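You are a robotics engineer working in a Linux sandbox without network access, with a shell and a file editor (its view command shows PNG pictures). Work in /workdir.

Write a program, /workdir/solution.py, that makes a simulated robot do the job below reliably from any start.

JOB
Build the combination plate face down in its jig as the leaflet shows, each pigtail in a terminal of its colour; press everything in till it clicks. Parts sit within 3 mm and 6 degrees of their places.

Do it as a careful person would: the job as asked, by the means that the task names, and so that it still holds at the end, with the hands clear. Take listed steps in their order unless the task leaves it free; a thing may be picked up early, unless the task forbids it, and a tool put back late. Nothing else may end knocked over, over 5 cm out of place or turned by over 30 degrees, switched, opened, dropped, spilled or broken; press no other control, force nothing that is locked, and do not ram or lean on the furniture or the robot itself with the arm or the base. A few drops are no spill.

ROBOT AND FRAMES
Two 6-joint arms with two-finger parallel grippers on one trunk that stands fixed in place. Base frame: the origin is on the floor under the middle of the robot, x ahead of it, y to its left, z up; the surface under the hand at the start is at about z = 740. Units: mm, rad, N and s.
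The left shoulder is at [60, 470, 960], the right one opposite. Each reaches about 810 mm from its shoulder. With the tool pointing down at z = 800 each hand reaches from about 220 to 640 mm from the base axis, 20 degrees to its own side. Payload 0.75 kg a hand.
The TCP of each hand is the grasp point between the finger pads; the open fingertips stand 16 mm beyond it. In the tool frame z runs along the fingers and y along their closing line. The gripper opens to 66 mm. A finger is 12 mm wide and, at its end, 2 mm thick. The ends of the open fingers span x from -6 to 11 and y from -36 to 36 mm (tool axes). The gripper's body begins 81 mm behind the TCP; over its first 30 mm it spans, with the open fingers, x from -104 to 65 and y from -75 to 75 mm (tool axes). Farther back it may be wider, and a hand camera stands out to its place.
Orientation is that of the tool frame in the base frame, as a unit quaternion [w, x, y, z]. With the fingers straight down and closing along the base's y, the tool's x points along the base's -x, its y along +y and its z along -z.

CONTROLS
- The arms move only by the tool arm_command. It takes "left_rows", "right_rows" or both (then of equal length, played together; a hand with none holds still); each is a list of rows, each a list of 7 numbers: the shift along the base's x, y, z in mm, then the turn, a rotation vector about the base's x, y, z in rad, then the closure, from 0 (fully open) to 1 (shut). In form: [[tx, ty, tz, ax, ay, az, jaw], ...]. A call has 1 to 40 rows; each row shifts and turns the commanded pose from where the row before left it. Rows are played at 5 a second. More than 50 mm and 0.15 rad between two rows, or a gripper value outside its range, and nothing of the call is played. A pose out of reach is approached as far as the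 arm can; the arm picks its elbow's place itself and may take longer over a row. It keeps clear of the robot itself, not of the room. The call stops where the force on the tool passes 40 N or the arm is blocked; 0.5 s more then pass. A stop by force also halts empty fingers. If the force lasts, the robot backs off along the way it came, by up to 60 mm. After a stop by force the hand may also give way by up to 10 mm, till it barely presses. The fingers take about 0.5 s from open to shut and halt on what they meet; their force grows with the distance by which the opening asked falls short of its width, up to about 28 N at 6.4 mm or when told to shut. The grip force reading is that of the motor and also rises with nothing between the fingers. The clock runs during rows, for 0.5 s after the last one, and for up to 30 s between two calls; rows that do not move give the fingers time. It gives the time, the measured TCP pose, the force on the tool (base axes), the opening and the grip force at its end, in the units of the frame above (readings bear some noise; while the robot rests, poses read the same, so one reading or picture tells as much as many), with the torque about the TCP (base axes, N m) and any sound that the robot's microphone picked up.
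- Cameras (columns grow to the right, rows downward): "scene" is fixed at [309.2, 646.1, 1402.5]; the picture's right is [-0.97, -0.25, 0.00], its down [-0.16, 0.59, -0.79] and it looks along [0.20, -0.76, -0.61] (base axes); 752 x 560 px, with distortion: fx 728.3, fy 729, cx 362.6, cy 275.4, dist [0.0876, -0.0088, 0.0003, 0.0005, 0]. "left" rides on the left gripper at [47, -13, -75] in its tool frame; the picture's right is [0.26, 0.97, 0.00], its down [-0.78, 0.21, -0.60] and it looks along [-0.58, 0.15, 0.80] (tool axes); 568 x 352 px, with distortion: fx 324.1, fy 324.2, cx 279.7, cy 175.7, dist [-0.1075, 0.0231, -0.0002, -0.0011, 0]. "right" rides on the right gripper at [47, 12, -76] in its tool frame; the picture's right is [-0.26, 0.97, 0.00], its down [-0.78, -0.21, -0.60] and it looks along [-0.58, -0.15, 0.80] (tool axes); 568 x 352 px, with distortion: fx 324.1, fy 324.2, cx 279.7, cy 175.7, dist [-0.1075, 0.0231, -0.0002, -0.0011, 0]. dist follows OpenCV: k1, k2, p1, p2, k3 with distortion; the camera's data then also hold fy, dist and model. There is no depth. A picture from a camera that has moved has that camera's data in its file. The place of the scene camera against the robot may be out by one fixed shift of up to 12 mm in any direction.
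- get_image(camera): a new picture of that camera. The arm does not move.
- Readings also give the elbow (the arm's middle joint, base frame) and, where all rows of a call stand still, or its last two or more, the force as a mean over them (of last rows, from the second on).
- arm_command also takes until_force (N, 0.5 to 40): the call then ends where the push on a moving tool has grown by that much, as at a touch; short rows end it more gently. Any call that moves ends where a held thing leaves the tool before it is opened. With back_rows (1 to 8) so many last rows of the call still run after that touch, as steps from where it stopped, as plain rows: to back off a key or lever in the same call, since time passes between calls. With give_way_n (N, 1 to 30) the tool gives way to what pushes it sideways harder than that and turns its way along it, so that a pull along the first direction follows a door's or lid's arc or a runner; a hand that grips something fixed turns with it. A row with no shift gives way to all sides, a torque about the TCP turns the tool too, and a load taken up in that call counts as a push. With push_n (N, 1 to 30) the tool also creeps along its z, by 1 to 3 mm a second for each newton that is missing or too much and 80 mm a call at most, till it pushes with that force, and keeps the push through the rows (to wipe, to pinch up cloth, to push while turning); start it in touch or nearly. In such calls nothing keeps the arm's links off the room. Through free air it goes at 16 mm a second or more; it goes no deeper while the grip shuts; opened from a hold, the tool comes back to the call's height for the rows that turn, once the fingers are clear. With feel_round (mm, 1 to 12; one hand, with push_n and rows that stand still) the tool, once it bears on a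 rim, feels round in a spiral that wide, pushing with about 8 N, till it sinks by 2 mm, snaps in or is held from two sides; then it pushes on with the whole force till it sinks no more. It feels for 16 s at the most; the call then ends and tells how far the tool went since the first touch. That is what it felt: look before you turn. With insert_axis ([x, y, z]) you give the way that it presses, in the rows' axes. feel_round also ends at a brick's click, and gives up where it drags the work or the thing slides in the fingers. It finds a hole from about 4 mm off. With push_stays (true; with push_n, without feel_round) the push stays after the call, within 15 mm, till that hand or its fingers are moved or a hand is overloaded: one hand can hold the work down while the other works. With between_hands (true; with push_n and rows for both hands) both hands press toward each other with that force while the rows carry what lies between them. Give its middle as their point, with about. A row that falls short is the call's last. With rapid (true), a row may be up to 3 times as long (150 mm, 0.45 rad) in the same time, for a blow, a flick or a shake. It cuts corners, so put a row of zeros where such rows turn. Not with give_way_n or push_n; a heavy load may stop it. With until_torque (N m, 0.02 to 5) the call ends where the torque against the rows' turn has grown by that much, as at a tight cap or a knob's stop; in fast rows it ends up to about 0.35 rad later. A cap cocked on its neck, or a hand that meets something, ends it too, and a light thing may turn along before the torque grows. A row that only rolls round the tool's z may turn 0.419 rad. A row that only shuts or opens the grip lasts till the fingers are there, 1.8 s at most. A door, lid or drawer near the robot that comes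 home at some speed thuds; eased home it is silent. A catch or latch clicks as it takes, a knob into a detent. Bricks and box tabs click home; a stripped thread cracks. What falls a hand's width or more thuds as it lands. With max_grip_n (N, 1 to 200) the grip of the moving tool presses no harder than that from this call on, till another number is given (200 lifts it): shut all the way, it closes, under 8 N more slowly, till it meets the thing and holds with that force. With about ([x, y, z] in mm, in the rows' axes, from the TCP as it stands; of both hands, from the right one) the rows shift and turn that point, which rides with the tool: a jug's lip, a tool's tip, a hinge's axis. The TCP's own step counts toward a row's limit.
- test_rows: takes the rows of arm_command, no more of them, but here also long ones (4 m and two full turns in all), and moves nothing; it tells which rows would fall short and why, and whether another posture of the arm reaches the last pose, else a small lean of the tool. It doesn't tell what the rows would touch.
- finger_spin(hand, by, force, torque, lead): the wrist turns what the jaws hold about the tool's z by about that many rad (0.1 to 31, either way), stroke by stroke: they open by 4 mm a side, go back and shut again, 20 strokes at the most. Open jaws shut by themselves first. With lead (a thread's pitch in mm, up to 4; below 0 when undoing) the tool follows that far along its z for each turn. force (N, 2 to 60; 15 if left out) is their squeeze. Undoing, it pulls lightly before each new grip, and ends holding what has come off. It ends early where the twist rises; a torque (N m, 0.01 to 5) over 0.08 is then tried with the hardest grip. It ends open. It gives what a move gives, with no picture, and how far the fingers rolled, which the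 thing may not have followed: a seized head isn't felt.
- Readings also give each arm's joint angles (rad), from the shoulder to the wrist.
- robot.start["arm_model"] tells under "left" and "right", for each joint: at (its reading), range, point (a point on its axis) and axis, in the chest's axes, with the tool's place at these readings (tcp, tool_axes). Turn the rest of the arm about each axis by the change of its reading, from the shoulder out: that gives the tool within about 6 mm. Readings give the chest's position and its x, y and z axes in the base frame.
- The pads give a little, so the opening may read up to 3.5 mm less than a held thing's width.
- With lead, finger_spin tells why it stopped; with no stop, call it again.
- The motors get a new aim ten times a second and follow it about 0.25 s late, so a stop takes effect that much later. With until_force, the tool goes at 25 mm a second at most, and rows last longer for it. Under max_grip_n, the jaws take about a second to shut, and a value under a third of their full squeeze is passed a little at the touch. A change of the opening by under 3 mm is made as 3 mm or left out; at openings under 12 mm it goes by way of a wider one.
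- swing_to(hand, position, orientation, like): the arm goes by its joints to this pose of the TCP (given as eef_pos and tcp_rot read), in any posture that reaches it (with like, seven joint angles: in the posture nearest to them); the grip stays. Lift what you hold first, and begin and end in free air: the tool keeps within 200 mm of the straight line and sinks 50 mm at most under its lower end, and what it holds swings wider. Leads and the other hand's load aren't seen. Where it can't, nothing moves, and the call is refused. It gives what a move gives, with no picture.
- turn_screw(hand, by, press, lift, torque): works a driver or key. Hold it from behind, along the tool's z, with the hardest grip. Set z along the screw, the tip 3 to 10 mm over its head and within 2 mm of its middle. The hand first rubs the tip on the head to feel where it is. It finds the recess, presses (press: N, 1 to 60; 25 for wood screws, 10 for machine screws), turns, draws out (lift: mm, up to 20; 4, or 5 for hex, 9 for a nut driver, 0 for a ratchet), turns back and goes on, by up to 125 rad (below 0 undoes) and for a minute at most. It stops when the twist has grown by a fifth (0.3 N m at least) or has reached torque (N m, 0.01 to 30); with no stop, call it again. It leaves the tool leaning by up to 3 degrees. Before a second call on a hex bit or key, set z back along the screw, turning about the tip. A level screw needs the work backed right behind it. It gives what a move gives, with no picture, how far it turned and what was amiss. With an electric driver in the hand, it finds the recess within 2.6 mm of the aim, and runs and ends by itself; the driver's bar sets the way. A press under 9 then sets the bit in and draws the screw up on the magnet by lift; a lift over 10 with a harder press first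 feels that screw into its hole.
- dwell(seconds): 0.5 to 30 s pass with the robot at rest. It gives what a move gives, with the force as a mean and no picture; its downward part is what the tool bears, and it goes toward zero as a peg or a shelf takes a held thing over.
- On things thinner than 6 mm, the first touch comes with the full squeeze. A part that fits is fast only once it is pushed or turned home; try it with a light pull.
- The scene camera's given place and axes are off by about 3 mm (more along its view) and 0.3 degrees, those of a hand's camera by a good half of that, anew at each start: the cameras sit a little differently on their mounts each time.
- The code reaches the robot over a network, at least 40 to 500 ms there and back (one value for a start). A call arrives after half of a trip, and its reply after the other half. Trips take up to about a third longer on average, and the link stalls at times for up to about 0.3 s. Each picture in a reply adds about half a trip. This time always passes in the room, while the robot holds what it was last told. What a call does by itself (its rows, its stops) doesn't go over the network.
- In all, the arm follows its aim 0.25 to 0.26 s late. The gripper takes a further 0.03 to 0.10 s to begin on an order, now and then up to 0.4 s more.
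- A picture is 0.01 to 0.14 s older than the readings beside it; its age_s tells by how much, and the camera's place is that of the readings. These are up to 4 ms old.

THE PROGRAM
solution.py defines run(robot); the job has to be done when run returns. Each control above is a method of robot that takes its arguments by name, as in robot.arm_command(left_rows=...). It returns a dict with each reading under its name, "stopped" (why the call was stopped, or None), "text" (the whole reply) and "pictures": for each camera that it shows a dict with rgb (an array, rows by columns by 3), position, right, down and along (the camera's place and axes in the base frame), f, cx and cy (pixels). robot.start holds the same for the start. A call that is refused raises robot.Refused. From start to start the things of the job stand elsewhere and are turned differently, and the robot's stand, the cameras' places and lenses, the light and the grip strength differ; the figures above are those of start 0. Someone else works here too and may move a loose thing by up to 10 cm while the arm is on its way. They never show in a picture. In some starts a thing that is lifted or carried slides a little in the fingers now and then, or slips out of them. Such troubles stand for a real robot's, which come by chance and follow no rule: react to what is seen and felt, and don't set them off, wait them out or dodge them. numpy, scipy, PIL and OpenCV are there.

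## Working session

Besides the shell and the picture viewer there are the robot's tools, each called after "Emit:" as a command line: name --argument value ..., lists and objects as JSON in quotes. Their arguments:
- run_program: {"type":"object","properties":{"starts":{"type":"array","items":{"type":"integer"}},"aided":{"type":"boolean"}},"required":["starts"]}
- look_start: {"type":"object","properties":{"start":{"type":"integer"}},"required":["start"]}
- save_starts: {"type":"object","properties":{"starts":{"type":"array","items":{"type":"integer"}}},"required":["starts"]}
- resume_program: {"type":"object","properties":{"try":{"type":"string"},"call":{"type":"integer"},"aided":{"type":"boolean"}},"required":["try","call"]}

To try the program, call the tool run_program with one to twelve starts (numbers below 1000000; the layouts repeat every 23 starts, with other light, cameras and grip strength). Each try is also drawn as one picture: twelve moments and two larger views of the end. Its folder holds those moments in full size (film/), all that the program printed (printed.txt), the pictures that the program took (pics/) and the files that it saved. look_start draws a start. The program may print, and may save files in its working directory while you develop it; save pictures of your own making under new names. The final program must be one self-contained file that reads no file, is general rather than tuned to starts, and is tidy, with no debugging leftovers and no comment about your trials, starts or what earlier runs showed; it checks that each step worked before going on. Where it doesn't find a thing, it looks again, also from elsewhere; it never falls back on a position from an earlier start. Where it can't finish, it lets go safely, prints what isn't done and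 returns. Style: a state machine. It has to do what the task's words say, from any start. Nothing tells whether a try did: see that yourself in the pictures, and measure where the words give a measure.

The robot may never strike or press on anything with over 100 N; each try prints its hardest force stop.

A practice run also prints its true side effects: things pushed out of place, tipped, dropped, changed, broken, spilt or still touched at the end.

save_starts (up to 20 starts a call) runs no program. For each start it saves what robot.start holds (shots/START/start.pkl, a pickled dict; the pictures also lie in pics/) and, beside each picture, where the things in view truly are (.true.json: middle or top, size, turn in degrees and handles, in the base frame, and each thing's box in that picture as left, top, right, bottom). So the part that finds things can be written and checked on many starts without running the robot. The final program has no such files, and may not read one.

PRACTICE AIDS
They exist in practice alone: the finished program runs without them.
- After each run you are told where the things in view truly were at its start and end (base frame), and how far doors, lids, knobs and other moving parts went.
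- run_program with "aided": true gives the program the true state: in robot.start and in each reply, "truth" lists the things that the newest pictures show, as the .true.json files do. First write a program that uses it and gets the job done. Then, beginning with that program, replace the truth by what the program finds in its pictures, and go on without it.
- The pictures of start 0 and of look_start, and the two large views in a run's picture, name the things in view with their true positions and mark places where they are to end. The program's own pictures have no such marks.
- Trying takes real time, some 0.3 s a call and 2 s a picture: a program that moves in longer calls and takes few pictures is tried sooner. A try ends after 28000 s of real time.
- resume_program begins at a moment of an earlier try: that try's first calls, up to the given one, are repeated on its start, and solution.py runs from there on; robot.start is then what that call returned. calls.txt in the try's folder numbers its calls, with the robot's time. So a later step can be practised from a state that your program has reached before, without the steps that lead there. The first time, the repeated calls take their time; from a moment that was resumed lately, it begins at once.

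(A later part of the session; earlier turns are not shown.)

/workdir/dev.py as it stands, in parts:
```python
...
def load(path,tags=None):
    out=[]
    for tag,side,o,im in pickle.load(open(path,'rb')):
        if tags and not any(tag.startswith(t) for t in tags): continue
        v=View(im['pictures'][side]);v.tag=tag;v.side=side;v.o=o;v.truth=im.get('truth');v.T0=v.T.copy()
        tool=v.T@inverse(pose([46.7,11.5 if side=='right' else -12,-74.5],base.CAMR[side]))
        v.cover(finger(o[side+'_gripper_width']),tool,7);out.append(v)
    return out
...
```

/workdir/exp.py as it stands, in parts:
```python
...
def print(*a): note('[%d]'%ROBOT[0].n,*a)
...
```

```bash
cd /workdir && cat src/50_plan.py
```

```text
# ---------------------------------------------------------------------------
# What stands on the table, and ways round it.
# ---------------------------------------------------------------------------

TRAVEL_GAP = 35.0
LIFT = 25.0
REGRIP_COST = 4.0


class Terrain:
    """A map of how high things stand, in cells of one millimetre."""

    WIDENING = (1, 4, 10)

    def __init__(self, ground, things):
        self.height = ground.copy()
        for shape, T in things:
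            self._add(shape, T)
        railed = np.maximum(self.height, np.where(ground > TABLE_Z, np.float32(TRAY_RAIL), 0))
        self.widened = [cv2.dilate(railed if grade else self.height, disc(radius))
                        for grade, radius in enumerate(self.WIDENING)]

    def _add(self, shape, T):
        for solid in shape.bulk:
            corners = apply(T, solid)
            low = np.clip(np.floor(corners[:, :2].min(0) - MAP_ORIGIN), 0, MAP_SIZE).astype(int)
            high = np.clip(np.ceil(corners[:, :2].max(0) - MAP_ORIGIN) + 1, 0, MAP_SIZE).astype(int)
            cells = np.moveaxis(np.mgrid[low[0]:high[0], low[1]:high[1]], 0, -1) + MAP_ORIGIN
            planes = ConvexHull(corners).equations
            slope = np.where(np.abs(planes[:, 2]) < 1e-6, 1e-6, planes[:, 2])
            level = -(cells @ planes[:, :2].T + planes[:, 3]) / slope
            top, bottom = level[..., slope > 0].min(-1), level[..., slope < 0].max(-1)
            patch = self.height[low[0]:high[0], low[1]:high[1]]
            np.maximum(patch, np.where(top >= bottom, top, 0), out=patch)

    def gap(self, points, grade):
        """How far above the map the points lie; a higher grade keeps a wider margin."""
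        cells = np.clip(np.rint(points[..., :2] - MAP_ORIGIN), 0, np.subtract(MAP_SIZE, 1)).astype(np.int32)
        return points[..., 2] - self.widened[min(grade, 2)][cells[..., 0], cells[..., 1]]

    def hand_gap(self, tools, opening, grade=0, load=None):
        """The least gap under a hand, and what it carries, for each of a stack of tool poses."""
        tips, rest = hand_points(opening)
        turns, places = np.swapaxes(tools[..., :3, :3], -1, -2), tools[..., None, :3, 3]
        tips = tips if load is None else np.vstack([tips, load])
        return np.minimum(self.gap(tips @ turns + places, grade).min(-1),
                          self.gap(rest @ turns + places, grade + 1).min(-1) - 3)

    def opening_gap(self, tool, opening, grade):
        """The least gap under a hand while it opens all the way."""
        return min(self.hand_gap(tool, width, grade) for width in np.linspace(opening, FULL_OPENING, 4))


def route(arm, goal, terrain, opening, load=None):
    """Joint angles that lead from where the arm is to the goal, well above what stands between."""
    first, last = arm.q, arm.joints(goal)
    count = 2 + int(np.abs((last - first) / [0.04, 0.05, 0.08, 0.1, 0.1, 0.12]).max())
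    tools = np.array([arm.tool(q) for q in np.linspace(first, last, count)])
    lifts = np.maximum(TRAVEL_GAP - terrain.hand_gap(tools, opening, 2, load), 0)
    lifts = ndimage.uniform_filter1d(ndimage.maximum_filter1d(lifts, 5, mode='nearest'), 3, mode='nearest')
    raised = [shifted(T, lift * UP) for T, lift in zip(tools, lifts)]
    ways = between(tools[0], raised[0], 15) + raised[1:] + between(raised[-1], goal, 20)
    return [arm.joints(arm.within_reach(T)) for T in ways]


def posture_cost(arm, tools):
    """How awkward each of a stack of tool poses is; infinite where the arm can't take it and lift from it."""
    q, distance = arm.chain.joints(inverse(arm.base) @ tools)
    lifted = tools.copy()
    lifted[..., 2, 3] += LIFT
    lean = np.arccos(np.clip(-tools[..., 2, 2], -1, 1))
    cost = (2 * lean ** 2 + (np.maximum(distance - 570, 0) / 35) ** 2 + 0.2 * q[..., 3] ** 2
            + 0.6 * (q[..., 5] / JOINT_MAX[5]) ** 4 + 3 * np.maximum(0.6 - q[..., 4], 0)
            + 5 * np.maximum(q[..., SHOULDER] - 1.08, 0))
    return np.where(arm.reaches(tools) & arm.reaches(lifted) & (lean < 60 * DEG), cost, np.inf)


def grip_costs(arms, holds, places, terrain):
    """Cost of each grip on a part at each of these places, as [place, arm, grip]."""
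    tools = np.array(places)[:, None] @ np.array([grip.T for grip in holds])
    costs = np.stack([posture_cost(arm, tools) for arm in arms], 1)
    sizes = np.array([(grip.width, grip.opening) for grip in holds])
    for size in np.unique(sizes, axis=0):
        where = np.nonzero(np.isfinite(costs).any(1) & (sizes == size).all(1))
        for first in range(0, len(where[0]), 500):
            place, grip = (index[first:first + 500] for index in where)
            for (grade, opening), penalty in zip(itertools.product((0, 1), size), (np.inf, np.inf, 1.6, 0.8)):
                tight = terrain.hand_gap(tools[place, grip], opening, grade) < 0
                costs[place[tight], :, grip[tight]] += penalty
                place, grip = place[~tight], grip[~tight]
    return costs


class Move:
    """One carry: which arm takes the part by which grip, from what pose to what pose."""

    def __init__(self, arm, grip, source, target, final, cost):
        self.arm, self.grip, self.source, self.target, self.final, self.cost = arm, grip, source, target, final, cost


def plan_move(arms, holds, sources, goals, stops, terrain, fitting):
    """The first carry on the cheapest way from one of the sources to one of the goals, or None.

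    All places are pairs of a pose and an extra cost. At a stop the part may be set down for a new grip.
    """
    def costs(places):
        extra = np.array([cost for _, cost in places])
        return grip_costs(arms, holds, [T for T, _ in places], terrain) + extra[:, None, None]

    if not goals:
        return None
    own = np.array([grip.cost for grip in holds])
    at_source = costs(sources) + own
    onward = costs(goals) + np.where([grip.fits or not fitting for grip in holds], 0, np.inf)
    if stops and (at_source.min(0) + onward.min(0)).min() > REGRIP_COST + at_source.min():
        at_stop, ahead = costs(stops), onward.min(0)
        for _ in range(3):
            rest = (at_stop + own + ahead).min((1, 2), keepdims=True) + REGRIP_COST
            ahead = np.minimum(ahead, (at_stop + rest).min(0))
        onward = np.concatenate([onward, at_stop + rest])
    total = at_source.min(0) + onward.min(0)
    arm, grip = np.unravel_index(np.argmin(total), total.shape)
    if not np.isfinite(total[arm, grip]):
        return None
    source, target = np.argmin(at_source[:, arm, grip]), np.argmin(onward[:, arm, grip])
    move = Move(arms[arm], holds[grip], sources[source][0], (goals + stops)[target][0], target < len(goals),
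                total[arm, grip])
    note('  move', arms[arm].side, 'cost %.1f' % total[arm, grip], 'width', move.grip.width, 'own', move.grip.cost, 'lean', [round(tilt_of(T @ move.grip.T @ pose(rotation=DOWN)) / DEG) for T in (move.source, move.target)], move.final, move.target[:3, 3].round())
    return move


def viewpoints(arm, target, distance):
    """A stack of tool poses from which the arm's camera has the target in the middle of its picture."""
    toward = heading(target - arm.chain.shoulder)
    leans = [(0, 0)] + [(turn, lean) for lean in (15, 30, 45) for turn in range(-135, 181, 45)]
    turns = np.array([rot_z(toward + turn * DEG) @ rot_y(-lean * DEG) @ rot_z(-turn * DEG) @ DOWN @ rot_z(roll * DEG)
                      for turn, lean in leans for roll in range(-150, 151, 25)])
    tools = np.tile(np.eye(4), (len(turns), 1, 1))
    tools[:, :3, :3] = turns
    tools[:, :3, 3] = target - turns @ apply(arm.mount, unit([0, -0.12, 1]) * distance)
    return tools


HAND_SHAPE = Shape(hand_solids(40), spacing=50)


def sees_past(worker, q, arm, tool, target):
    """Whether an arm can go to this tool pose clear of the worker, posed by q, and see the target past its hand."""
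    into, (elbow, wrist) = inverse(worker.tool(q)), worker.chain.links(q)[2][2:4]
    if HAND_SHAPE.hides(apply(into @ tool, arm.mount[:3, 3]), apply(into, circle(target, 10, 6))).mean() > 0.3:
        return False
    points = np.vstack(hand_points(FULL_OPENING))[::4]
    for way in np.linspace(arm.joints(tool), arm.q, 5)[:-1]:
        world = apply(arm.tool(way), points)
        forearm = np.linalg.norm(world[:, None] - np.linspace(elbow, wrist, 8), axis=-1).min()
        if forearm < 90 or HAND_SHAPE.clearance(apply(into, world)).min() < 30:
            return False
    return True


def crowding(sights, target, posts):
    """For each line of sight to a target: how many of these upright posts stand in line with it."""
    across = unit(np.cross(sights, UP))
    return np.exp(-np.square(across @ (np.reshape(posts, (-1, 3)) - target).T / 6)).sum(1)
```

```bash
cd /workdir && cat src/60_bench.py
```

```text
# ---------------------------------------------------------------------------
# What is known of the table, and looking at it.
# ---------------------------------------------------------------------------

SURVEY_TARGETS = [np.array([x, y, TABLE_Z]) for y in (320, 160, 0, -180, -360) for x in (350, 600)]
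WIDER_TARGETS = [np.array([x, y, TABLE_Z]) for y in (400, 240, 80, -90, -270, -440) for x in (280, 470, 650)]


def spun(T, step=10):
    """A pigtail's pose turned all round its axis, as pairs of a pose and a cost."""
    return [(T @ pose(rotation=rot_z(a * DEG)), 0.0) for a in range(0, 360, step)]


def either_end(T):
    """All the poses that a pigtail may be taken to have, as pairs of a pose and a cost."""
    if tilt_of(T) < 15 * DEG:
        return spun(T)
    return spun(wire_pose(T[:3, 3], T[:3, 2])) + spun(wire_pose(apply(T, WIRE_LENGTH * UP), -T[:3, 2]))


class Trouble(Exception):
    """A step didn't work out."""


class Part:
    """A part of the job.

    T is where it was last seen, seat where it belongs once that is settled, and tried lists the places
    that searches for it have led to since it was last held.
    """

    def __init__(self, name, kind, T):
        self.name, self.kind, self.T = name, kind, T
        self.seat = None
        self.clicked = False
        self.presses = 0
        self.tried = []

    @property
    def centre(self):
        return apply(self.T, self.kind.centre)

    @property
    def shape(self):
        return NAMED_MODULES.get(self.name, self.kind.shape)

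    @property
    def colour(self):
        return self.name.split()[0]


class Bench:
    """The table with what stands on it, and both arms."""

    def __init__(self, robot):
        self.robot = robot
        self.heard = []
        self.arms = [Arm(robot, side, self.heard) for side in ('right', 'left')]
        self.ground = unseen_ground()
        self.jig = self.block = None
        self.parts = []
        self.parked = set()

    def other(self, arm):
        return self.arms[arm is self.arms[0]]

    def of_kind(self, kind):
        return [part for part in self.parts if part.kind is kind]

    def things(self, without=None):
        things = [(JIG, self.jig), (BLOCK, self.block)]
        things += [(part.shape, part.T) for part in self.parts if part is not without]
        return [(shape, T) for shape, T in things if T is not None]

    def around(self, part):
        return nearby(self.things(part), part.centre)

    def terrain(self, without=None):
        return Terrain(self.ground, self.things(without))

    def park(self, arm):
        if arm not in self.parked:
            self.travel(arm, pose(arm.chain.shoulder + [270, 40 * arm.chain.sign, 40], DOWN), alone=False)
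            self.parked.add(arm)

    def travel(self, arm, goal, alone=True):
        """Bring a hand, with the part that it may hold, to a pose in free air."""
        if alone:
            self.park(self.other(arm))
        self.parked.discard(arm)
        part, held = arm.load or (None, None)
        arm.base, terrain = arm.footing, self.terrain(part)
        for _ in range(3):
            way = route(arm, goal, terrain, arm.opening, part and apply(held, part.kind.points))
            if arm.follow(way[:-1]):
                arm.swing(way[-1])
                return
            if part:
                self.check_hold(arm)
            arm.rise(10)
        raise Trouble(f'the {arm.side} arm was stopped on its way: {arm.reply["stopped"]}')

    def check_hold(self, arm):
        part, held = arm.load
        part.T = arm.tool() @ held
        if not arm.grip.holds(arm.opening):
            arm.load = part.seat = None
            raise Trouble(f'the {part.name} slipped out of the fingers')

    def view_of(self, target, distance, earlier=(), arms=None, slope=60 * DEG, novelty=0.0, dislike=None, fits=None):
        """Take a picture of a point, from another side than the earlier ones.

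        dislike gives an extra cost for lines of sight; fits tells where a hand may go while the other one stays.
        """
        terrain, choices = self.terrain(), []
        for arm, farther in itertools.product(arms or self.arms, (0, 50, 110, 190)):
            tools = viewpoints(arm, target, distance + farther)
            sight, q = tools[:, :3, :3] @ arm.mount[:3, 2], arm.joints(tools)
            cost = 0.5 * posture_cost(arm, tools) + 4 * (np.arcsin(-sight[:, 2]) - slope) ** 2 + farther / 35
            cost += 0.15 * np.abs(q - arm.q).sum(1) + 0.3 * (arm in self.parked)
            if dislike:
                cost += dislike(unit(target - (tools @ arm.mount)[:, :3, 3]))
            for view in earlier:
                cost += 4 * np.exp(8 * (sight @ unit(target - view.T[:3, 3]) - 1))
                cost += novelty * np.exp(-np.square((q - view.q) / 0.8).sum(1))
            choices += [(cost[k], arm, tools[k]) for k in np.nonzero(np.isfinite(cost))[0]]
        for _, arm, tool in sorted(choices, key=lambda choice: choice[0]):
            if terrain.opening_gap(tool, 0, 2) > 20 and (not fits or fits(tool)):
                self.travel(arm, tool, alone=not fits)
                if arm.opening < FULL_OPENING - 3:
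                    arm.open_to(FULL_OPENING)
                return arm.look()
        raise Trouble('there is no place to look from')

    def posts(self, without):
        """Where the pigtails stand that may get in the way of seeing another one."""
        return [part.centre for part in self.of_kind(WIRE) if part is not without]

    def views_of(self, target, distance, count, **options):
        views = []
        for _ in range(count):
            views.append(self.view_of(target, distance, views, **options))
        return views

    def calibrate_on(self, guess):
        """Calibrate both arms on a jig that is thought to be there; return the calibration and its views, or None."""
        calibration, views = Calibration(self.arms, guess), []
        for arm in self.arms:
            own = []
            while calibration.count(arm) < 7 and len(own) - calibration.count(arm) < 4:
                own.append(self.view_of(calibration.jig[:3, 3], 190 if own else 240, own, [arm], novelty=8))
                calibration.add(own[-1], jig_in(own[-1], calibration.jig))
            if calibration.count(arm) < 5:
                return None
            views += own
        return calibration, views

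    def calibrate(self):
        views = [View(picture) for picture in self.robot.start['pictures'].values()]
        for _ in range(2):
            for guess in spot_jig(views)[:2]:
                result = self.calibrate_on(guess)
                if result:
                    return result
            views = [self.view_of(target, 380) for target in SURVEY_TARGETS]
        raise Trouble('the jig was not found')

    def survey(self):
        """Calibrate the arms, find the things of the job and map the rest."""
        self.ground, self.jig, self.block, self.parts = unseen_ground(), None, None, []
        calibration, views = self.calibrate()
        for target in SURVEY_TARGETS:
            views.append(self.view_of(target, 380))
            calibration.add(views[-1], jig_in(views[-1], calibration.jig))
        for view in views:
            view.T = view.arm.tool(view.q) @ view.arm.mount
            keep('survey', view, J=calibration.jig)
        note('jig', calibration.jig[:3, 3], [(calibration.count(arm), (arm.offsets / DEG).round(1)) for arm in self.arms])
        self.jig, self.block = calibration.jig, spot_block(views)
        for name, kind, count in (('frame', FRAME, 1), ('plate', PLATE, 1), ('module', MODULE, 3)):
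            poses = spot_parts(views, kind, self.things(), self.terrain())[:count]
            if len(poses) < count:
                raise Trouble(f'a {name} was not found')
            self.parts += [Part(name, kind, T) for T in poses]
            for view, T in itertools.product(views, poses):
                view.cover(kind.shape.bulk, T)
        self.parts += [Part('pigtail', WIRE, T) for T in hole_poses(self.block)]
        for view, (shape, T) in itertools.product(views, self.things()):
            view.cover(shape.bulk, T)
        self.ground = ground_map(views)

    def fit(self, part, views, guesses, prior, reach):
        """The best fit of a part near these guesses."""
        if part.kind is not WIRE:
            return search_shape(views, part.shape, guesses, prior, reach, self.around(part))[0]
        for view, other in itertools.product(views, self.of_kind(WIRE)):
            if other is not part:
                view.cover(WIRE.shape.bulk, other.T, 2)
        return fit_wire(views, part.colour, guesses[0], prior, self.around(part))

    def fit_resting(self, part, views):
        """The fit of a part that nothing holds. Unless the views show clearly that it is tilted, it lies level."""
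        if part.clicked:
            return self.fit(part, views, [part.T], spread(2, 0.4), 8)
        if part.kind is WIRE:
            fit = self.fit(part, views, [part.T], spread(2.5, 3), 8)
            if tilt_of(fit.T) > 25 * DEG:
                merit = wire_merit(views, part.colour, fit.T[None, :3, 3], fit.T[None, :3, 2])[0]
                fit.support = min(fit.support, 1.3 * merit / max(fit.count, 1))
            return fit
        guesses = variations(part.T, [0], 5)
        if part.seat is not None:
            guesses += [shifted(T, height * UP) for T in variations(part.seat, [0], 5) for height in (0, 7, 14)]
        else:
            place = pose([*part.centre[:2], apply(part.T, part.kind.points)[:, 2].min()])
            guesses += lying_poses(part.kind, place @ pose(rotation=rot_z(heading(part.T[:3, 0]))))
        free = self.fit(part, views, guesses, spread(4, 5), 8)
        level = self.fit(part, views, [straightened(free.T, part.kind.centre)], spread(4, 0.1, yaw=5), 4)
        note('    free %.2f tilt %.1f, level %.2f' % (free.support, np.arccos(np.abs(free.T[2, :3]).max()) / DEG, level.support), level=2)
        return free if free.support > level.support + 0.06 else level

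    def locate(self, part):
        """Look closely at a part, and search for it if it isn't where it was."""
        for searched in (False, True, True):
            options = {}
            if part.kind is WIRE:
                options = dict(slope=45 * DEG, dislike=lambda sights: 2 * crowding(sights, part.centre, self.posts(part)))
            views = self.views_of(part.centre, 170, 2 + searched, **options)
            fit = self.fit_resting(part, views)
            for view in views: keep('locate ' + part.name, view, P=fit.T)
            note('  locate', part.name, '%.2f n%d' % (fit.support, fit.count), apply(fit.T, part.kind.centre).round(1), 'moved', twist(fit.T, part.T))
            enough = {FRAME: 0.36, MODULE: 0.45, PLATE: 0.62 if part.clicked else 0.45, WIRE: 0.3 if searched else 0.5}
            if fit.support > enough[part.kind]:
                part.T = fit.T
                if part.kind is MODULE and not part.clicked:
                    self.identify(part, views)
                return
            if not part.clicked:
                self.search(part)
        raise Trouble(f'the {part.name} was not seen well')

    def identify(self, part, views):
        """Name a module by its terminals. One that doesn't stand upright has no name."""
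        reading = None
        if tilt_of(part.T) < 15 * DEG:
            for view in views: keep('upright', view, P=part.T)
            reading = read_module(views, part.T) or read_module(self.views_of(part.centre, 150, 3), part.T)
        part.name, part.T = reading or ('module', part.T)
        for other in self.of_kind(MODULE):
            if other is not part and other.name == part.name:
                (part if other.clicked else other).name = 'module'

    def read_block(self):
        """Find the block again and the pigtails that stand in it; return their colours."""
        for _ in range(2):
            views = self.views_of(self.block[:3, 3] + 25 * UP, 220, 3, slope=45 * DEG)
            for view in views: keep('block', view, P=self.block)
            fit = search_shape(views, BLOCK, [self.block], spread(3, 0.2, 0.5, 3), 6)[0]
            note('  block %.2f' % fit.support, twist(fit.T, self.block))
            if fit.support > 0.45:
                break
            self.block = spot_block([self.view_of(target, 380) for target in SURVEY_TARGETS])
        else:
            raise Trouble('the block with the pigtails was not found')
        self.block, found = fit.T, read_pigtails(views, fit.T)
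        for part in self.of_kind(WIRE):
            if part.colour in found and not part.clicked:
                part.T = found[part.colour]
        return found

    def spot(self, part, views):
        """Poses in which a lost part may lie, best first."""
        others = [other for other in self.parts if other is not part]
        for view, other in itertools.product(views, others):
            if other.kind is WIRE or other.seat is None:
                view.cover(other.shape.bulk, other.T, 2)
            elif other.kind is PLATE and part.kind is WIRE:
                view.cover([solid for solid in other.shape.bulk if solid[:, 2].max() > PLATE_FLOOR], other.T)
        if part.kind is WIRE:
            found = [(merit / (1 + sum(np.linalg.norm(apply(T, WIRE.centre) - place) < 30 for place in part.tried)), T)
                     for merit, T in spot_wires(views, part.colour, self.things(part))]
            return [T for merit, T in sorted(found, key=lambda entry: -entry[0]) if merit > 26 - 0.6 * len(views)]
        return [T for T in spot_parts(views, part.kind, self.things(part), self.terrain(part))
                if all(np.linalg.norm(other.centre - apply(T, part.kind.centre)) > 15
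                       for other in others if other.kind is part.kind)]

    def search(self, part):
        """Find a part that has been moved or dropped: near its last place first, then anywhere."""
        if part.kind is WIRE and part.colour in self.read_block():
            return
        near = [np.r_[np.clip(part.centre[:2] + step, (300, -450), (640, 400)), TABLE_Z]
                for step in itertools.product((-60, 60), (-70, 70))]
        views = []
        for targets, distance in ((near, 300), (SURVEY_TARGETS, 380), (WIDER_TARGETS, 280)):
            views += [self.view_of(target, distance) for target in targets]
            for view in views[-len(targets):]: keep('search', view, P=part.T)
            poses = self.spot(part, views)
            if poses:
                part.T, part.seat = poses[0], None
                part.tried.append(part.centre)
                return
        raise Trouble(f'the {part.name} was not found')

    def stops(self, part, rests):
        """Free places where a part may be set down, as pairs of a pose and a cost."""
        places = []
        if part.kind is WIRE and tilt_of(part.T) < 25 * DEG:
            others = [other.centre for other in self.parts if other is not part]
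            free = [T for T in hole_poses(self.block) if np.linalg.norm(apply(T, WIRE.centre) - others, axis=1).min() > 15]
            places = [place for T in free for place in spun(T, 30)]
        taken = self.terrain(part).height[::CELL, ::CELL] > TABLE_Z
        room = ndimage.distance_transform_edt(~taken) * CELL - part.kind.radius
        cost = np.linalg.norm(GRID - (self.jig[:2, 3] - [150, 0]), axis=-1) / 200 + np.maximum(45 - room, 0) / 20
        cost[(room < 8) | (np.abs(GRID[..., 0] - 410) > 110) | ~WORK_AREA] = np.inf
        cost += 5 * bool(places)
        for _ in range(4):
            i, j = np.unravel_index(np.argmin(cost), cost.shape)
            if np.isfinite(cost[i, j]):
                places += [(U @ rest, cost[i, j]) for rest in rests
                           for U in variations(pose([*GRID[i, j], TABLE_Z]), range(0, 360, 30))]
            cost[np.linalg.norm(GRID - GRID[i, j], axis=-1) < 100] = np.inf
        return places
```

```bash
cd /workdir && cat src/35_shapes.py && sed -n 1,60p src/20_arm.py
```

```text
# ---------------------------------------------------------------------------
# The things of the job, each in its own frame, and the ways to hold them.
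# ---------------------------------------------------------------------------

JIG_TOP = TABLE_Z + 17.5
BLOCK_TOP = TABLE_Z + 22
TRAY_FLOOR, TRAY_RAIL = TABLE_Z + 5, TABLE_Z + 13
HOLE_DEPTH = 12.0
BLOCK_HOLES = np.array([(x, y, 0.0) for x in (18, -18) for y in (48, 16, -16, -48)])
WIRE_LENGTH, WIRE_RADIUS, BARE_END = 76.0, 1.75, 11.0
PLATE_FLOOR = 2.0
MODULE_HEIGHT = 34.0
TERMINAL_DEPTH = 13.0

# What the leaflet shows from above: the y of each module's slot in the frame, and the x of each of its terminals.
SLOTS = {'socket': 23.7, 'switch': 0.0, 'bell push': -23.7}
TERMINALS = {'socket': {'blue': 13, 'green': 0, 'red': -13},
             'switch': {'black': 10, 'brown': -10},
             'bell push': {'yellow': 10, 'white': -10}}


def jig_shape():
    """Origin: the middle of the board's top; y along its length."""
    section = [(0, 0), (10, 0), (10, 9.7), (2.3, 9.7), (0, 4.5)]
    side = np.array([(40.1 + u, y, z) for u, z in section for y in (30, 54)])
    end = np.array([(x, 59.75 + u, z) for u, z in section for x in (-22, 22)])
    return Shape([box(-62, 62, -85, 85, -16, 0)] + mirrored([side], 0, 1) + mirrored([end], 1),
                 mirrored([circle((52, 77, 2.4), 3.5, 12)], 0, 1))


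def plate_shape():
    """Origin: the middle of its face; y along its length."""
    sides = [box(23.3, 39.5, -59, 59, 0, PLATE_FLOOR), box(37.3, 39.5, -59, 59, 0, 8.7)]
    ends = [box(-39.5, 39.5, 36.1, 59, 0, PLATE_FLOOR), box(-39.5, 39.5, 56.8, 59, 0, 8.7)]
    return Shape(mirrored(sides, 0) + mirrored(ends, 1))


def frame_shape():
    """Origin: the middle of its flat side; y along its length."""
    def collar(inner, outer):
        return [(inner, 0), (outer, 0), (outer, 15.8), (inner + 1.3, 15.8), (inner, 12.8)]

    sides = [box(22.7, 36.5, -56, 56, 0, 2.5), box(35.3, 36.5, -56, 56, 0, 5.2),
             np.array([(x, y, z) for x, z in collar(22.7, 26.5) for y in (-38.5, 38.5)])]
    ends = [box(-36.5, 36.5, 35.1, 56, 0, 2.5), box(-36.5, 36.5, 54.8, 56, 0, 5.2), box(-23, 23, 11.5, 12.3, 0, 14),
            np.array([(x, y, z) for y, z in collar(35.1, 38.5) for x in (-23, 23)])]
    return Shape(mirrored(sides, 0) + mirrored(ends, 1), mirrored([circle((22, 48.9, 2.5), 3.3, 10)], 0, 1))


def module_shape(terminals=()):
    """Origin: the middle of its face; x along its length, z toward the terminals."""
    body = np.array([(s * x, y, z) for x, z in ((21.1, 0), (22.6, 1.5), (22.6, 18))
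                     for s in (-1, 1) for y in (-10.6, 10.6)])
    return Shape([body, box(-25.5, 25.5, -10.6, 10.6, 17.8, 20.3), box(-20.1, 20.1, -10.5, 10.5, 20, MODULE_HEIGHT)],
                 [circle((x, 0, MODULE_HEIGHT), radius, 16) for x in terminals for radius in (3.35, 5.8)], 1.5)


JIG = jig_shape()
BLOCK = Shape([box(-36, 36, -64, 64, -22, 0)], [circle(hole, 3.2, 8) for hole in BLOCK_HOLES])
NAMED_MODULES = {name: module_shape(terminals.values()) for name, terminals in TERMINALS.items()}
X_AXIS, Y_AXIS, _ = np.eye(3)


class Grip:
    """A pose of the tool on a part, and the point that it closes on, in the part's frame."""

    def __init__(self, T, centre, width, opening, fits, cost, slack=3.5):
        self.T, self.centre, self.width, self.opening = T, tuple(centre), width, opening
        self.fits, self.cost, self.slack = fits, cost, slack

    @property
    def shallow(self):
        """Whether only a corner of the fingertips gets as far as the centre."""
        return (apply(self.T, TIP) - self.centre) @ self.T[:3, 2] < 0.1

    def holds(self, reading):
        return max(self.width - self.slack - 1, 0.6) < reading < self.width + self.slack


def grips(centre, closing, up, width, leans, depth, side=99.0, spare=7.0, fits=-1, cost=0.0, most=8.0):
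    """Grips that close on centre, leaning from up about the closing line, each both ways round.

    The fingertips go as far past the centre as depth (against up) and side allow.
    Those that lean by no more than fits degrees serve to fit the part.
    """
    found = []
    for lean in leans:
        sine, cosine = abs(math.sin(lean * DEG)), abs(math.cos(lean * DEG))
        past = min((depth - TIP_HALF_WIDTH * sine) / max(cosine, 1e-3),
                   (side - TIP_HALF_WIDTH * cosine) / max(sine, 1e-3), most)
        along = -rot(closing * lean * DEG) @ up
        for y in (closing, -closing):
            R = np.c_[np.cross(y, along), y, along]
            T = pose(centre + along * past - R @ TIP, R)
            found.append(Grip(T, centre, width, min(width + 2 * spare, FULL_OPENING), abs(lean) <= fits, cost))
    return found


class Kind:
    """A kind of part: its shape, its grips, and the ways it rests on a table (poses with the table at z = 0)."""

    def __init__(self, shape, holds, rests):
        self.shape, self.grips = shape, holds
        self.centre = (shape.corners.min(0) + shape.corners.max(0)) / 2
        self.radius = np.linalg.norm(shape.corners - self.centre, axis=1).max()
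        self.points = surface(shape.bulk, 5)
        turned = [pose(rotation=R) @ pose(-self.centre) for R in rests]
        self.rests = [shifted(T, -apply(T, shape.corners)[:, 2].min() * UP) for T in turned]


def plate_kind():
    holds = []
    for s in (-1, 1):
        for y, cost in ((0, 0.0), (-24, 1.0), (24, 1.0)):
            holds += grips([s * 38.4, y, 6], X_AXIS, UP, 2.2, range(-55, 56, 5), 3.4, fits=45, cost=cost)
        holds += grips([0, s * 57.9, 6], Y_AXIS, UP, 2.2, range(-50, 51, 5), 3.4, fits=45, cost=1.5)
    return Kind(plate_shape(), holds, [np.eye(3)])


def collar_grips(y, cost):
    return grips([0, y, 12], X_AXIS, UP, 53, range(-55, 56, 5), 6.2, spare=6, fits=45, cost=cost)


def frame_kind():
    holds = list(CENTRE_GRIPS)
    for s in (-1, 1):
        holds += collar_grips(s * 28, 0.8)
        holds += grips([0, s * 36.8, 12], Y_AXIS, UP, 3.4, range(-40, 41, 5), 6.2, fits=40, cost=1.0)
    return Kind(frame_shape(), holds, [np.eye(3)])


def module_kind():
    holds = grips([0, 0, 28.6], X_AXIS, UP, 40, range(-90, 91, 5), 7.0, 8.5, fits=45)
    holds += grips([0, 0, 8], X_AXIS, -UP, 45, range(-90, 91, 10), 8.5, 8.5, cost=0.3)
    for s in (-1, 1):
        flat, leans = s * Y_AXIS, range(-50, 51, 5)
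        holds += grips([0, 0, 17], UP, flat, MODULE_HEIGHT, leans, 8.5, spare=9, cost=0.3)
        holds += grips([0, 0, 17], Y_AXIS, s * UP, 21, range(-90, 91, 15), 12, spare=9, cost=0.3)
        holds += grips([s * 12, 0, 17], Y_AXIS, s * X_AXIS, 21, range(-45, 46, 15), 12, spare=9, cost=0.5)
        for x in (-10, 0, 10):
            holds += grips([x, s * 3, 17], UP, flat, MODULE_HEIGHT, leans, 8.5, spare=10, cost=1.5, most=0)
        holds += grips([0, s * 3, 28.6], X_AXIS, flat, 40, range(0, s * 51, s * 5), 8.5, spare=10, cost=1.5, most=0)
        holds += grips([0, s * 3, 9], X_AXIS, flat, 45, range(0, -s * 51, -s * 5), 8.5, spare=10, cost=1.5, most=0)
    return Kind(module_shape(), holds, [rot_x(a * DEG) for a in (0, 90, -90, 180)] + [rot_y(90 * DEG)])


def wire_kind():
    """Origin: the end that goes into the terminal; z along it. The shallow grips are for one that has fallen."""
    shape = Rod([(0, BARE_END, 1.05), (BARE_END, WIRE_LENGTH - BARE_END, WIRE_RADIUS),
                 (WIRE_LENGTH - BARE_END, WIRE_LENGTH, 1.05)])
    holds = []
    for aside, height, past, cost in ((0, 42, 8, 0.0), (0, 50, 8, 0.15),
                                      (2.5, 50, 6, 0.3), (2.5, 58, 6, 0.45), (2.5, 62, 5, 1.0)):
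        holds += grips([aside, 0, height], Y_AXIS, UP, 3.5, range(0, 56, 5), 12, spare=5.5, fits=55, cost=cost,
                       most=past)
    for height, spare, fits, cost in ((43, 5.5, 55, 2.0), (55, 5.5, 55, 2.0), (62, 5.5, -1, 2.5), (72, 3.0, -1, 4.0)):
        holds += grips([0, 0, height], Y_AXIS, UP, 3.5, range(45, 91, 5), 12, 0.0, spare=spare, fits=fits, cost=cost)
    return Kind(shape, holds, [rot_y(90 * DEG)])


CENTRE_GRIPS = collar_grips(0, 0.0) + collar_grips(-12, 0.3) + collar_grips(12, 0.3)
PLATE, FRAME, MODULE, WIRE = plate_kind(), frame_kind(), module_kind(), wire_kind()


def skew_grips(kind):
    """Sets of grips that turn the part into line as they close: (pivot, grips, greatest skew in degrees)."""
    if kind is MODULE:
        return [(kind.centre, [Grip(g.T, g.centre, g.width, FULL_OPENING, False, g.cost, 16) for g in kind.grips], 45)]
    walls = [grip for grip in kind.grips if grip.width < 5 and kind is not WIRE]
    return [(centre, list(group), 30) for centre, group in itertools.groupby(walls, lambda grip: grip.centre)]


# ---------------------------------------------------------------------------
# The arms' kinematics and the hand's shape.
# ---------------------------------------------------------------------------

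UPPER_ARM = np.array([59.55, 0.0, 300.0])
FOREARM = 300.0
HAND = 199.72
REACH = 599.0
JOINT_MIN = np.array([-1.2, -1.7, 0.2, -2.6, 0.2, -2.95])
JOINT_MAX = np.array([2.6, 1.16, 2.9, 2.6, 2.1, 2.95])
COMMAND_MAX = np.array([3.1, 1.215, 3.1, 3.1, 2.19, 3.04])
WRIST_TO_TOOL = rot_y(math.pi / 2)
FULL_OPENING = 66.0


class Chain:
    """Kinematics of one six-joint arm; the left one mirrors the right."""

    def __init__(self, side):
        self.sign = 1.0 if side == 'right' else -1.0
        self.shoulder = np.array([60.0, -470.0 * self.sign, 960.0])

    def links(self, q):
        """The tool's pose, the six joint axes and a point on each."""
        g = self.sign
        upper = rot_z(g * q[0]) @ rot_y(q[1])
        lower = upper @ rot_y(q[2] - math.pi / 2)
        hand = lower @ rot_x(g * q[3]) @ rot_y(q[4])
        elbow = self.shoulder + upper @ UPPER_ARM
        wrist = elbow + lower[:, 0] * FOREARM
        tool = pose(wrist + hand[:, 0] * HAND, hand @ rot_x(g * q[5]) @ WRIST_TO_TOOL)
        axes = np.array([g * UP, upper[:, 1], upper[:, 1], g * lower[:, 0], hand[:, 1], g * hand[:, 0]])
        return tool, axes, np.array([self.shoulder, self.shoulder, elbow, wrist, wrist, wrist])

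    def tool(self, q):
        return self.links(q)[0]

    def jacobian(self, q, point=None):
        """Twist of the hand, taken at a point, per unit of each joint."""
        tool, axes, points = self.links(q)
        point = tool[:3, 3] if point is None else point
        return np.vstack([np.cross(axes, point - points).T, axes.T])

    def joints(self, T):
        """Joint angles for one tool pose or a stack of them, and the wrist's distance from the shoulder."""
        wrist = T[..., :3, 3] - T[..., :3, 2] * HAND - self.shoulder
        upper, bend = np.linalg.norm(UPPER_ARM), math.atan2(UPPER_ARM[0], UPPER_ARM[2])
        distance = np.linalg.norm(wrist, axis=-1)
        d = np.clip(distance, 50.0, upper + FOREARM - 0.01)
        waist = np.arctan2(wrist[..., 1], wrist[..., 0])
        shoulder = (np.arccos(wrist[..., 2] / distance) - bend
                    - np.arccos((upper ** 2 + d * d - FOREARM ** 2) / (2 * upper * d)))
        elbow = math.pi + bend - np.arccos((upper ** 2 + FOREARM ** 2 - d * d) / (2 * upper * FOREARM))
        lower = Rotation.from_euler('ZY', np.stack([waist, shoulder + elbow - math.pi / 2], -1).reshape(-1, 2))
        M = lower.inv().as_matrix().reshape(T[..., :3, :3].shape) @ T[..., :3, :3] @ WRIST_TO_TOOL.T
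        twist, roll = np.arctan2(M[..., 1, 0], -M[..., 2, 0]), np.arctan2(M[..., 0, 1], M[..., 0, 2])
        pitch = np.arccos(np.clip(M[..., 0, 0], -1, 1))
        g = self.sign
```

```bash
cd /workdir && cat > m1.py <<'E'
import pickle,numpy as np
np.set_printoptions(precision=1,suppress=True,linewidth=200)
L=pickle.load(open('runs/048_start16/moves.pkl','rb'))
print(len(L))
SAG = np.array([0.0, 3.3, 2.0, 11.0, 8.0, 0.0])
n=0;prev=None
for e in L:
    if e['tag']=='travel': 
        n+=1
    if n in (4,5,6,7) and e['tag']!='travel':
        print('%-8s'%e['tag'],'dc',((e['c']-prev['c'])*1e3)[[0,1,2,4]],'dq',((e['q']-e['q0'])*1e3)[[0,1,2,4]],'res',((e['q']-e['c'])*1e3-SAG*e['tq'])[[0,1,2,4]],e['d'][[0,1,2,4]].astype(int),e['miss'][:3])
    prev=e
E
python3 m1.py
```

```text
851
approach dc [   0.3   28.1  125.3 -164.4] dq [  -1.3   26.7  118.3 -162. ] res [  2.  -23.3  -2.5   0.6] [-1  1  1 -1] [ -1.2  -2.9 -26.2]
approach dc [  0.    5.7   9.1 -14.9] dq [ -1.3   6.3   3.3 -11.2] res [  0.6 -22.8  -8.3   4.2] [-1  1  1 -1] [ -2.8  -2.6 -21.7]
approach dc [ 0.   0.5 -5.4 22.3] dq [-0.1  3.5 -0.1 13.8] res [  0.5 -19.7  -3.   -4.2] [-1  1  1  1] [  0.2  -0.1 -18.5]
wait     dc [0. 0. 0. 0.] dq [0. 0. 0. 0.] res [  0.5 -19.7  -3.   -4.2] [-1  1  1  1] [  0.2   0.4 -18.5]
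A        dc [  0.1   5.8   2.3 -23.8] dq [-0.1  7.4 -1.7 -7.7] res [  0.4 -18.1  -7.   11.8] [-1  1  1 -1] [ -0.4  -0.6 -14.9]
A        dc [ -0.1   1.4  10.8 -12.2] dq [ -0.    1.8   4.1 -13.3] res [  0.4 -17.7 -13.7  10.7] [-1  1  1 -1] [ -1.4  -1.9 -13.1]
A        dc [ 0.   4.2  5.3 -9.6] dq [ 0.2  3.5  1.1 -6.3] res [  0.5 -18.4 -17.9  13.9] [-1  1  1 -1] [ -1.7  -2.4 -10.9]
A        dc [ 0.   4.3  5.1 -9.5] dq [ -0.2   3.    5.9 -10.3] res [  0.3 -19.8 -17.1  13. ] [-1  1  1 -1] [-1.8 -2.6 -7.5]
A        dc [ 0.   3.9  4.3 -8.2] dq [ 0.2  4.   4.8 -9.2] res [  0.5 -19.7 -16.6  12.1] [-1  1  1 -1] [-1.8 -2.6 -3.8]
approach dc [   0.3   78.6  111.6 -158.1] dq [   3.    32.9  110.5 -147.4] res [ -1.4 -20.4 -10.5   5.5] [ 1  1  1 -1] [ -2.3  -3.  -26.8]
approach dc [  0.    6.3   8.5 -14.7] dq [  2.    5.1  11.2 -18.4] res [  0.6 -21.6  -7.7   1.7] [ 1  1  1 -1] [ -0.2  -4.6 -20.7]
approach dc [-3.7  0.6 -4.6 21. ] dq [-2.7  0.   1.6  6.6] res [  1.6 -22.1  -1.5 -12.6] [-1  1  1  1] [ -0.8  -1.8 -19.8]
approach dc [0.  0.1 1.1 0.2] dq [0.4 2.  0.7 9.2] res [  1.9 -20.2  -1.9  -3.5] [-1  1  1  1] [  0.8   0.5 -17.9]
approach dc [  0.    0.8   0.  -17.2] dq [-0.5  4.2 -0.8 -2.3] res [  1.4 -16.8  -2.7  11.3] [-1  1  1 -1] [  0.6   0.4 -15.7]
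approach dc [ 0.  0. -8.  0.] dq [-0.1  2.  -4.7 -2.1] res [  1.3 -14.9   0.5   9.2] [-1  1 -1 -1] [ -0.3  -0.9 -16.2]
approach dc [ 0.   0.   0.  20.6] dq [ 0.1  0.5 -1.3  2.6] res [  1.5 -14.4  -0.8  -8.8] [-1  1 -1  1] [ -0.1  -0.7 -16.2]
approach dc [0.  0.  0.  1.7] dq [-0.2 -0.5 -1.9 14.2] res [  1.2 -14.8  -2.8   3.8] [-1  1 -1  1] [  1.1   1.8 -16.4]
wait     dc [0. 0. 0. 0.] dq [ 0.1  0.1 -0.1 -0.1] res [  1.3 -14.8  -2.9   3.7] [-1  1 -1  1] [  0.8   2.3 -16.5]
settle   dc [  0.    0.    0.  -15.1] dq [-0.2  0.  -0.4 -5.3] res [  1.1 -14.7  -3.3  13.4] [-1  1 -1 -1] [  0.    1.1 -16.8]
settle   dc [ 3.3  0.   0.  -0.7] dq [ 0.5 -0.3 -0.2 -8.9] res [ -1.8 -15.1  -3.5   5.2] [ 1  1 -1 -1] [ -0.8  -1.1 -17.5]
settle   dc [ 0.   0.   0.  15.3] dq [-0.4  0.5 -1.3 12.1] res [ -2.1 -14.5  -4.8   2. ] [ 1  1 -1  1] [  0.2   1.4 -17.1]
settle   dc [  0.1   0.    0.  -12.7] dq [-0.2 -0.  -1.7 -8.3] res [ -2.4 -14.6  -6.5   6.3] [ 1  1 -1 -1] [ -1.3  -0.8 -18.1]
settle   dc [-0.   0.   0.  14.1] dq [ 0.6  0.1 -1.6 12.3] res [ -1.8 -14.5  -8.    4.6] [ 1  1 -1  1] [  0.4   1.2 -18. ]
settle   dc [  0.    6.    0.  -10.4] dq [-0.5  6.1 -2.4 -6.9] res [ -2.3 -14.4 -10.4   8.1] [ 1  1 -1 -1] [ -0.5   0.2 -15.3]
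B        dc [ 0.   6.8  0.  -4.2] dq [ 0.4  2.7  0.5 -3.7] res [ -2.  -18.5  -9.9   8.6] [ 1  1 -1 -1] [ -0.5  -0.2 -13.7]
B        dc [ 0.   6.8  0.  -3.3] dq [-0.1  6.5 -0.4 -7.3] res [ -2.1 -18.8 -10.2   4.6] [ 1  1 -1 -1] [ -1.   -0.9 -10.1]
B        dc [ 0.   6.6  0.  -1.1] dq [-0.   5.5  0.3 -0.2] res [ -2.1 -19.9  -9.9   5.5] [ 1  1 -1 -1] [-0.5  0.  -6.6]
B        dc [ 0.   4.5  0.  -2.5] dq [ 0.2  3.1 -0.2 -2.8] res [ -1.9 -21.3 -10.1   5.2] [ 1  1 -1 -1] [-0.5 -0.2 -5. ]
B        dc [0.  2.5 0.  0. ] dq [-0.3  6.2  0.4  0. ] res [ -2.2 -17.6  -9.6   5.2] [ 1  1 -1 -1] [-0.1  1.  -1. ]
approach dc [   4.    60.9  141.1 -166.5] dq [   0.9   19.5  127.6 -160.3] res [ -0.7 -19.5 -13.7   8.2] [ 1  1  1 -1] [ -2.1  -3.1 -27.4]
approach dc [  0.    5.   10.5 -15.5] dq [ -0.3   8.4  15.4 -21.5] res [ -1.  -16.2  -8.8   2.3] [ 1  1  1 -1] [ -0.7  -3.5 -18. ]
approach dc [-4.1  0.  -6.6 16.4] dq [-2.6 -0.3  2.1  4.9] res [  0.5 -16.5  -0.2  -9.1] [-1  1  1  1] [ -2.3  -0.3 -17.5]
approach dc [ 3.6  0.   0.  -0. ] dq [ 0.4  0.7 -3.9 14.1] res [ -2.8 -15.8  -4.1   5.1] [1 1 1 1] [  0.7   0.6 -18.1]
approach dc [ 0.   3.7  0.  -8.2] dq [-0.3  3.2 -0.1 -7.3] res [ -3.  -16.4  -4.2   6. ] [ 1  1  1 -1] [  0.   -0.5 -16.4]
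approach dc [ 0.  0.  0. 10.] dq [ 0.  -0.1  4.  -1.2] res [ -3.  -16.4  -0.2  -5.1] [1 1 1 1] [  0.6   0.1 -15.2]
approach dc [ 0.   0.  -5.2  0. ] dq [-0.  -0.1  0.3  0.3] res [ -3.  -16.6   5.2  -4.9] [ 1  1 -1  1] [  0.6   0.2 -15.2]
approach dc [ 0.   0.  -0.1  0. ] dq [0. 0. 0. 0.] res [ -3.  -16.6   5.3  -4.9] [ 1  1 -1  1] [  0.6   0.2 -15.2]
wait     dc [0. 0. 0. 0.] dq [0. 0. 0. 0.] res [ -3.  -16.6   5.3  -4.9] [ 1  1 -1  1] [  0.    0.  -15.2]
A        dc [  0.    3.8  11.5 -20.5] dq [  2.4   0.5   8.2 -13.9] res [ -0.6 -19.9   2.    1.7] [ 1  1  1 -1] [ -0.6  -0.7 -12.6]
A        dc [  0.2   0.2  13.2 -13.4] dq [  0.6  -0.    3.9 -13. ] res [ -0.2 -20.1  -7.3   2. ] [ 1  1  1 -1] [ -1.5  -2.6 -11.6]
A        dc [ 0.   3.9  6.  -9.9] dq [ 0.1  6.9  0.1 -0.6] res [ -0.1 -17.1 -13.2  11.3] [ 1  1  1 -1] [-1.  -1.7 -7.5]
A        dc [ 0.   3.5  5.  -8.5] dq [ -0.1   0.4   7.2 -13.4] res [ -0.2 -20.1 -11.    6.4] [ 1  1  1 -1] [-1.6 -2.6 -5.2]
A        dc [ 0.   1.5  2.1 -3.6] dq [ 0.  -0.4  1.8 -2.7] res [ -0.2 -22.  -11.4   7.3] [ 1  1  1 -1] [-1.7 -2.8 -4.9]
A        dc [ 0.   1.5  2.1 -3.6] dq [-0.   0.6  8.6 -8.8] res [ -0.2 -23.   -4.9   2.1] [ 1  1  1 -1] [-1.4 -2.4 -2.1]
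approach dc [   0.3   86.8   93.6 -133.5] dq [  -3.    39.4   95.6 -139.8] res [  0.3 -25.5   0.6  -5.5] [-1  1  1 -1] [ -3.1  -2.2 -28.5]
approach dc [  3.6   7.2   6.6 -13.7] dq [ 0.6  9.2  2.5 -9.7] res [ -2.7 -23.5  -3.5  -1.4] [ 1  1  1 -1] [ -2.7  -2.5 -22.3]
approach dc [ 0.  -1.9 -0.5 12.4] dq [-0.2  0.3  7.7  1.9] res [ -2.9 -21.3   4.7 -11.9] [1 1 1 1] [  0.2  -1.2 -18.8]
approach dc [ 0.  -1.   0.  -5.5] dq [-0.3  1.4  0.5  5.2] res [ -3.1 -18.9   5.2  -1.2] [1 1 1 1] [  0.7   0.4 -17.2]
approach dc [  0.    0.    0.  -12.7] dq [  0.7   0.1  -1.8 -11.7] res [ -2.4 -18.8   3.4  -0.2] [ 1  1  1 -1] [ -1.8  -1.7 -19. ]
approach dc [ 0.   1.   0.  12.9] dq [-0.1  0.   0.4  0.5] res [ -2.6 -19.8   3.8 -12.6] [1 1 1 1] [ -0.3  -2.4 -18.7]
approach dc [ 0.  -0.1  0.   1.4] dq [ 0.1 -0.1  0.1 13. ] res [ -2.5 -19.7   4.   -0.9] [1 1 1 1] [  1.4  -0.  -17.4]
approach dc [ -5.1   0.    0.  -11.3] dq [-0.9 -0.   0.2 -7. ] res [  1.8 -19.7   4.2   3.4] [-1  1  1 -1] [ -0.9  -0.3 -18.1]
wait     dc [0. 0. 0. 0.] dq [0. 0. 0. 0.] res [  1.8 -19.7   4.2   3.4] [-1  1  1 -1] [  0.2   0.5 -18.1]
settle   dc [ 0.   0.4  0.  -5.9] dq [-1.9  0.2 -0.5 -7.3] res [ -0.1 -20.    3.7   1.8] [-1  1  1 -1] [ -1.4  -0.5 -18.9]
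settle   dc [ 2.8  0.2  0.  10.3] dq [-0.1  0.  -0.  -0. ] res [ -3.  -20.2   3.7  -8.5] [1 1 1 1] [ -1.4  -0.5 -18.9]
settle   dc [-0.   0.   0.   0.8] dq [0. 0. 0. 0.] res [ -3.  -20.2   3.7  -9.3] [1 1 1 1] [ -1.4  -0.5 -18.9]
settle   dc [0.  0.  0.  0.8] dq [0. 0. 0. 0.] res [ -3.  -20.2   3.7 -10.1] [1 1 1 1] [ -1.4  -0.5 -18.9]
settle   dc [0.  0.  0.  0.8] dq [0. 0. 0. 0.] res [ -3.  -20.2   3.7 -10.9] [1 1 1 1] [ -1.4  -0.5 -18.9]
settle   dc [0.  0.  0.  0.8] dq [ 1.1 -0.2  0.1  0.3] res [ -1.9 -20.4   3.8 -11.4] [1 1 1 1] [ -0.7  -1.  -18.9]
B        dc [  0.    6.1   0.  -14.2] dq [ 0.1  8.9 -6.5  2.8] res [ -1.7 -17.6  -2.7   5.6] [ 1  1  1 -1] [ -0.6  -0.9 -15.2]
B        dc [ 0.   6.2  0.  -1.4] dq [ 0.   0.8  0.1 -6.2] res [ -1.7 -23.   -2.6   0.7] [ 1  1  1 -1] [ -1.2  -1.9 -15.3]
B        dc [ 0.   5.5  0.  16.4] dq [0.2 2.1 6.6 6.9] res [ -1.5 -26.4   4.   -8.8] [1 1 1 1] [  1.    1.2 -10.6]
B        dc [  0.    7.6   0.  -24.1] dq [ -0.1   6.    1.7 -14. ] res [ -1.6 -28.    5.8   1.3] [ 1  1  1 -1] [ 0.1 -0.1 -7.4]
B        dc [ 0.   5.7  0.  -4.4] dq [-0.   7.2 -0.2 -8.5] res [ -1.6 -26.6   5.5  -2.9] [ 1  1  1 -1] [-0.2 -0.7 -3.5]
```

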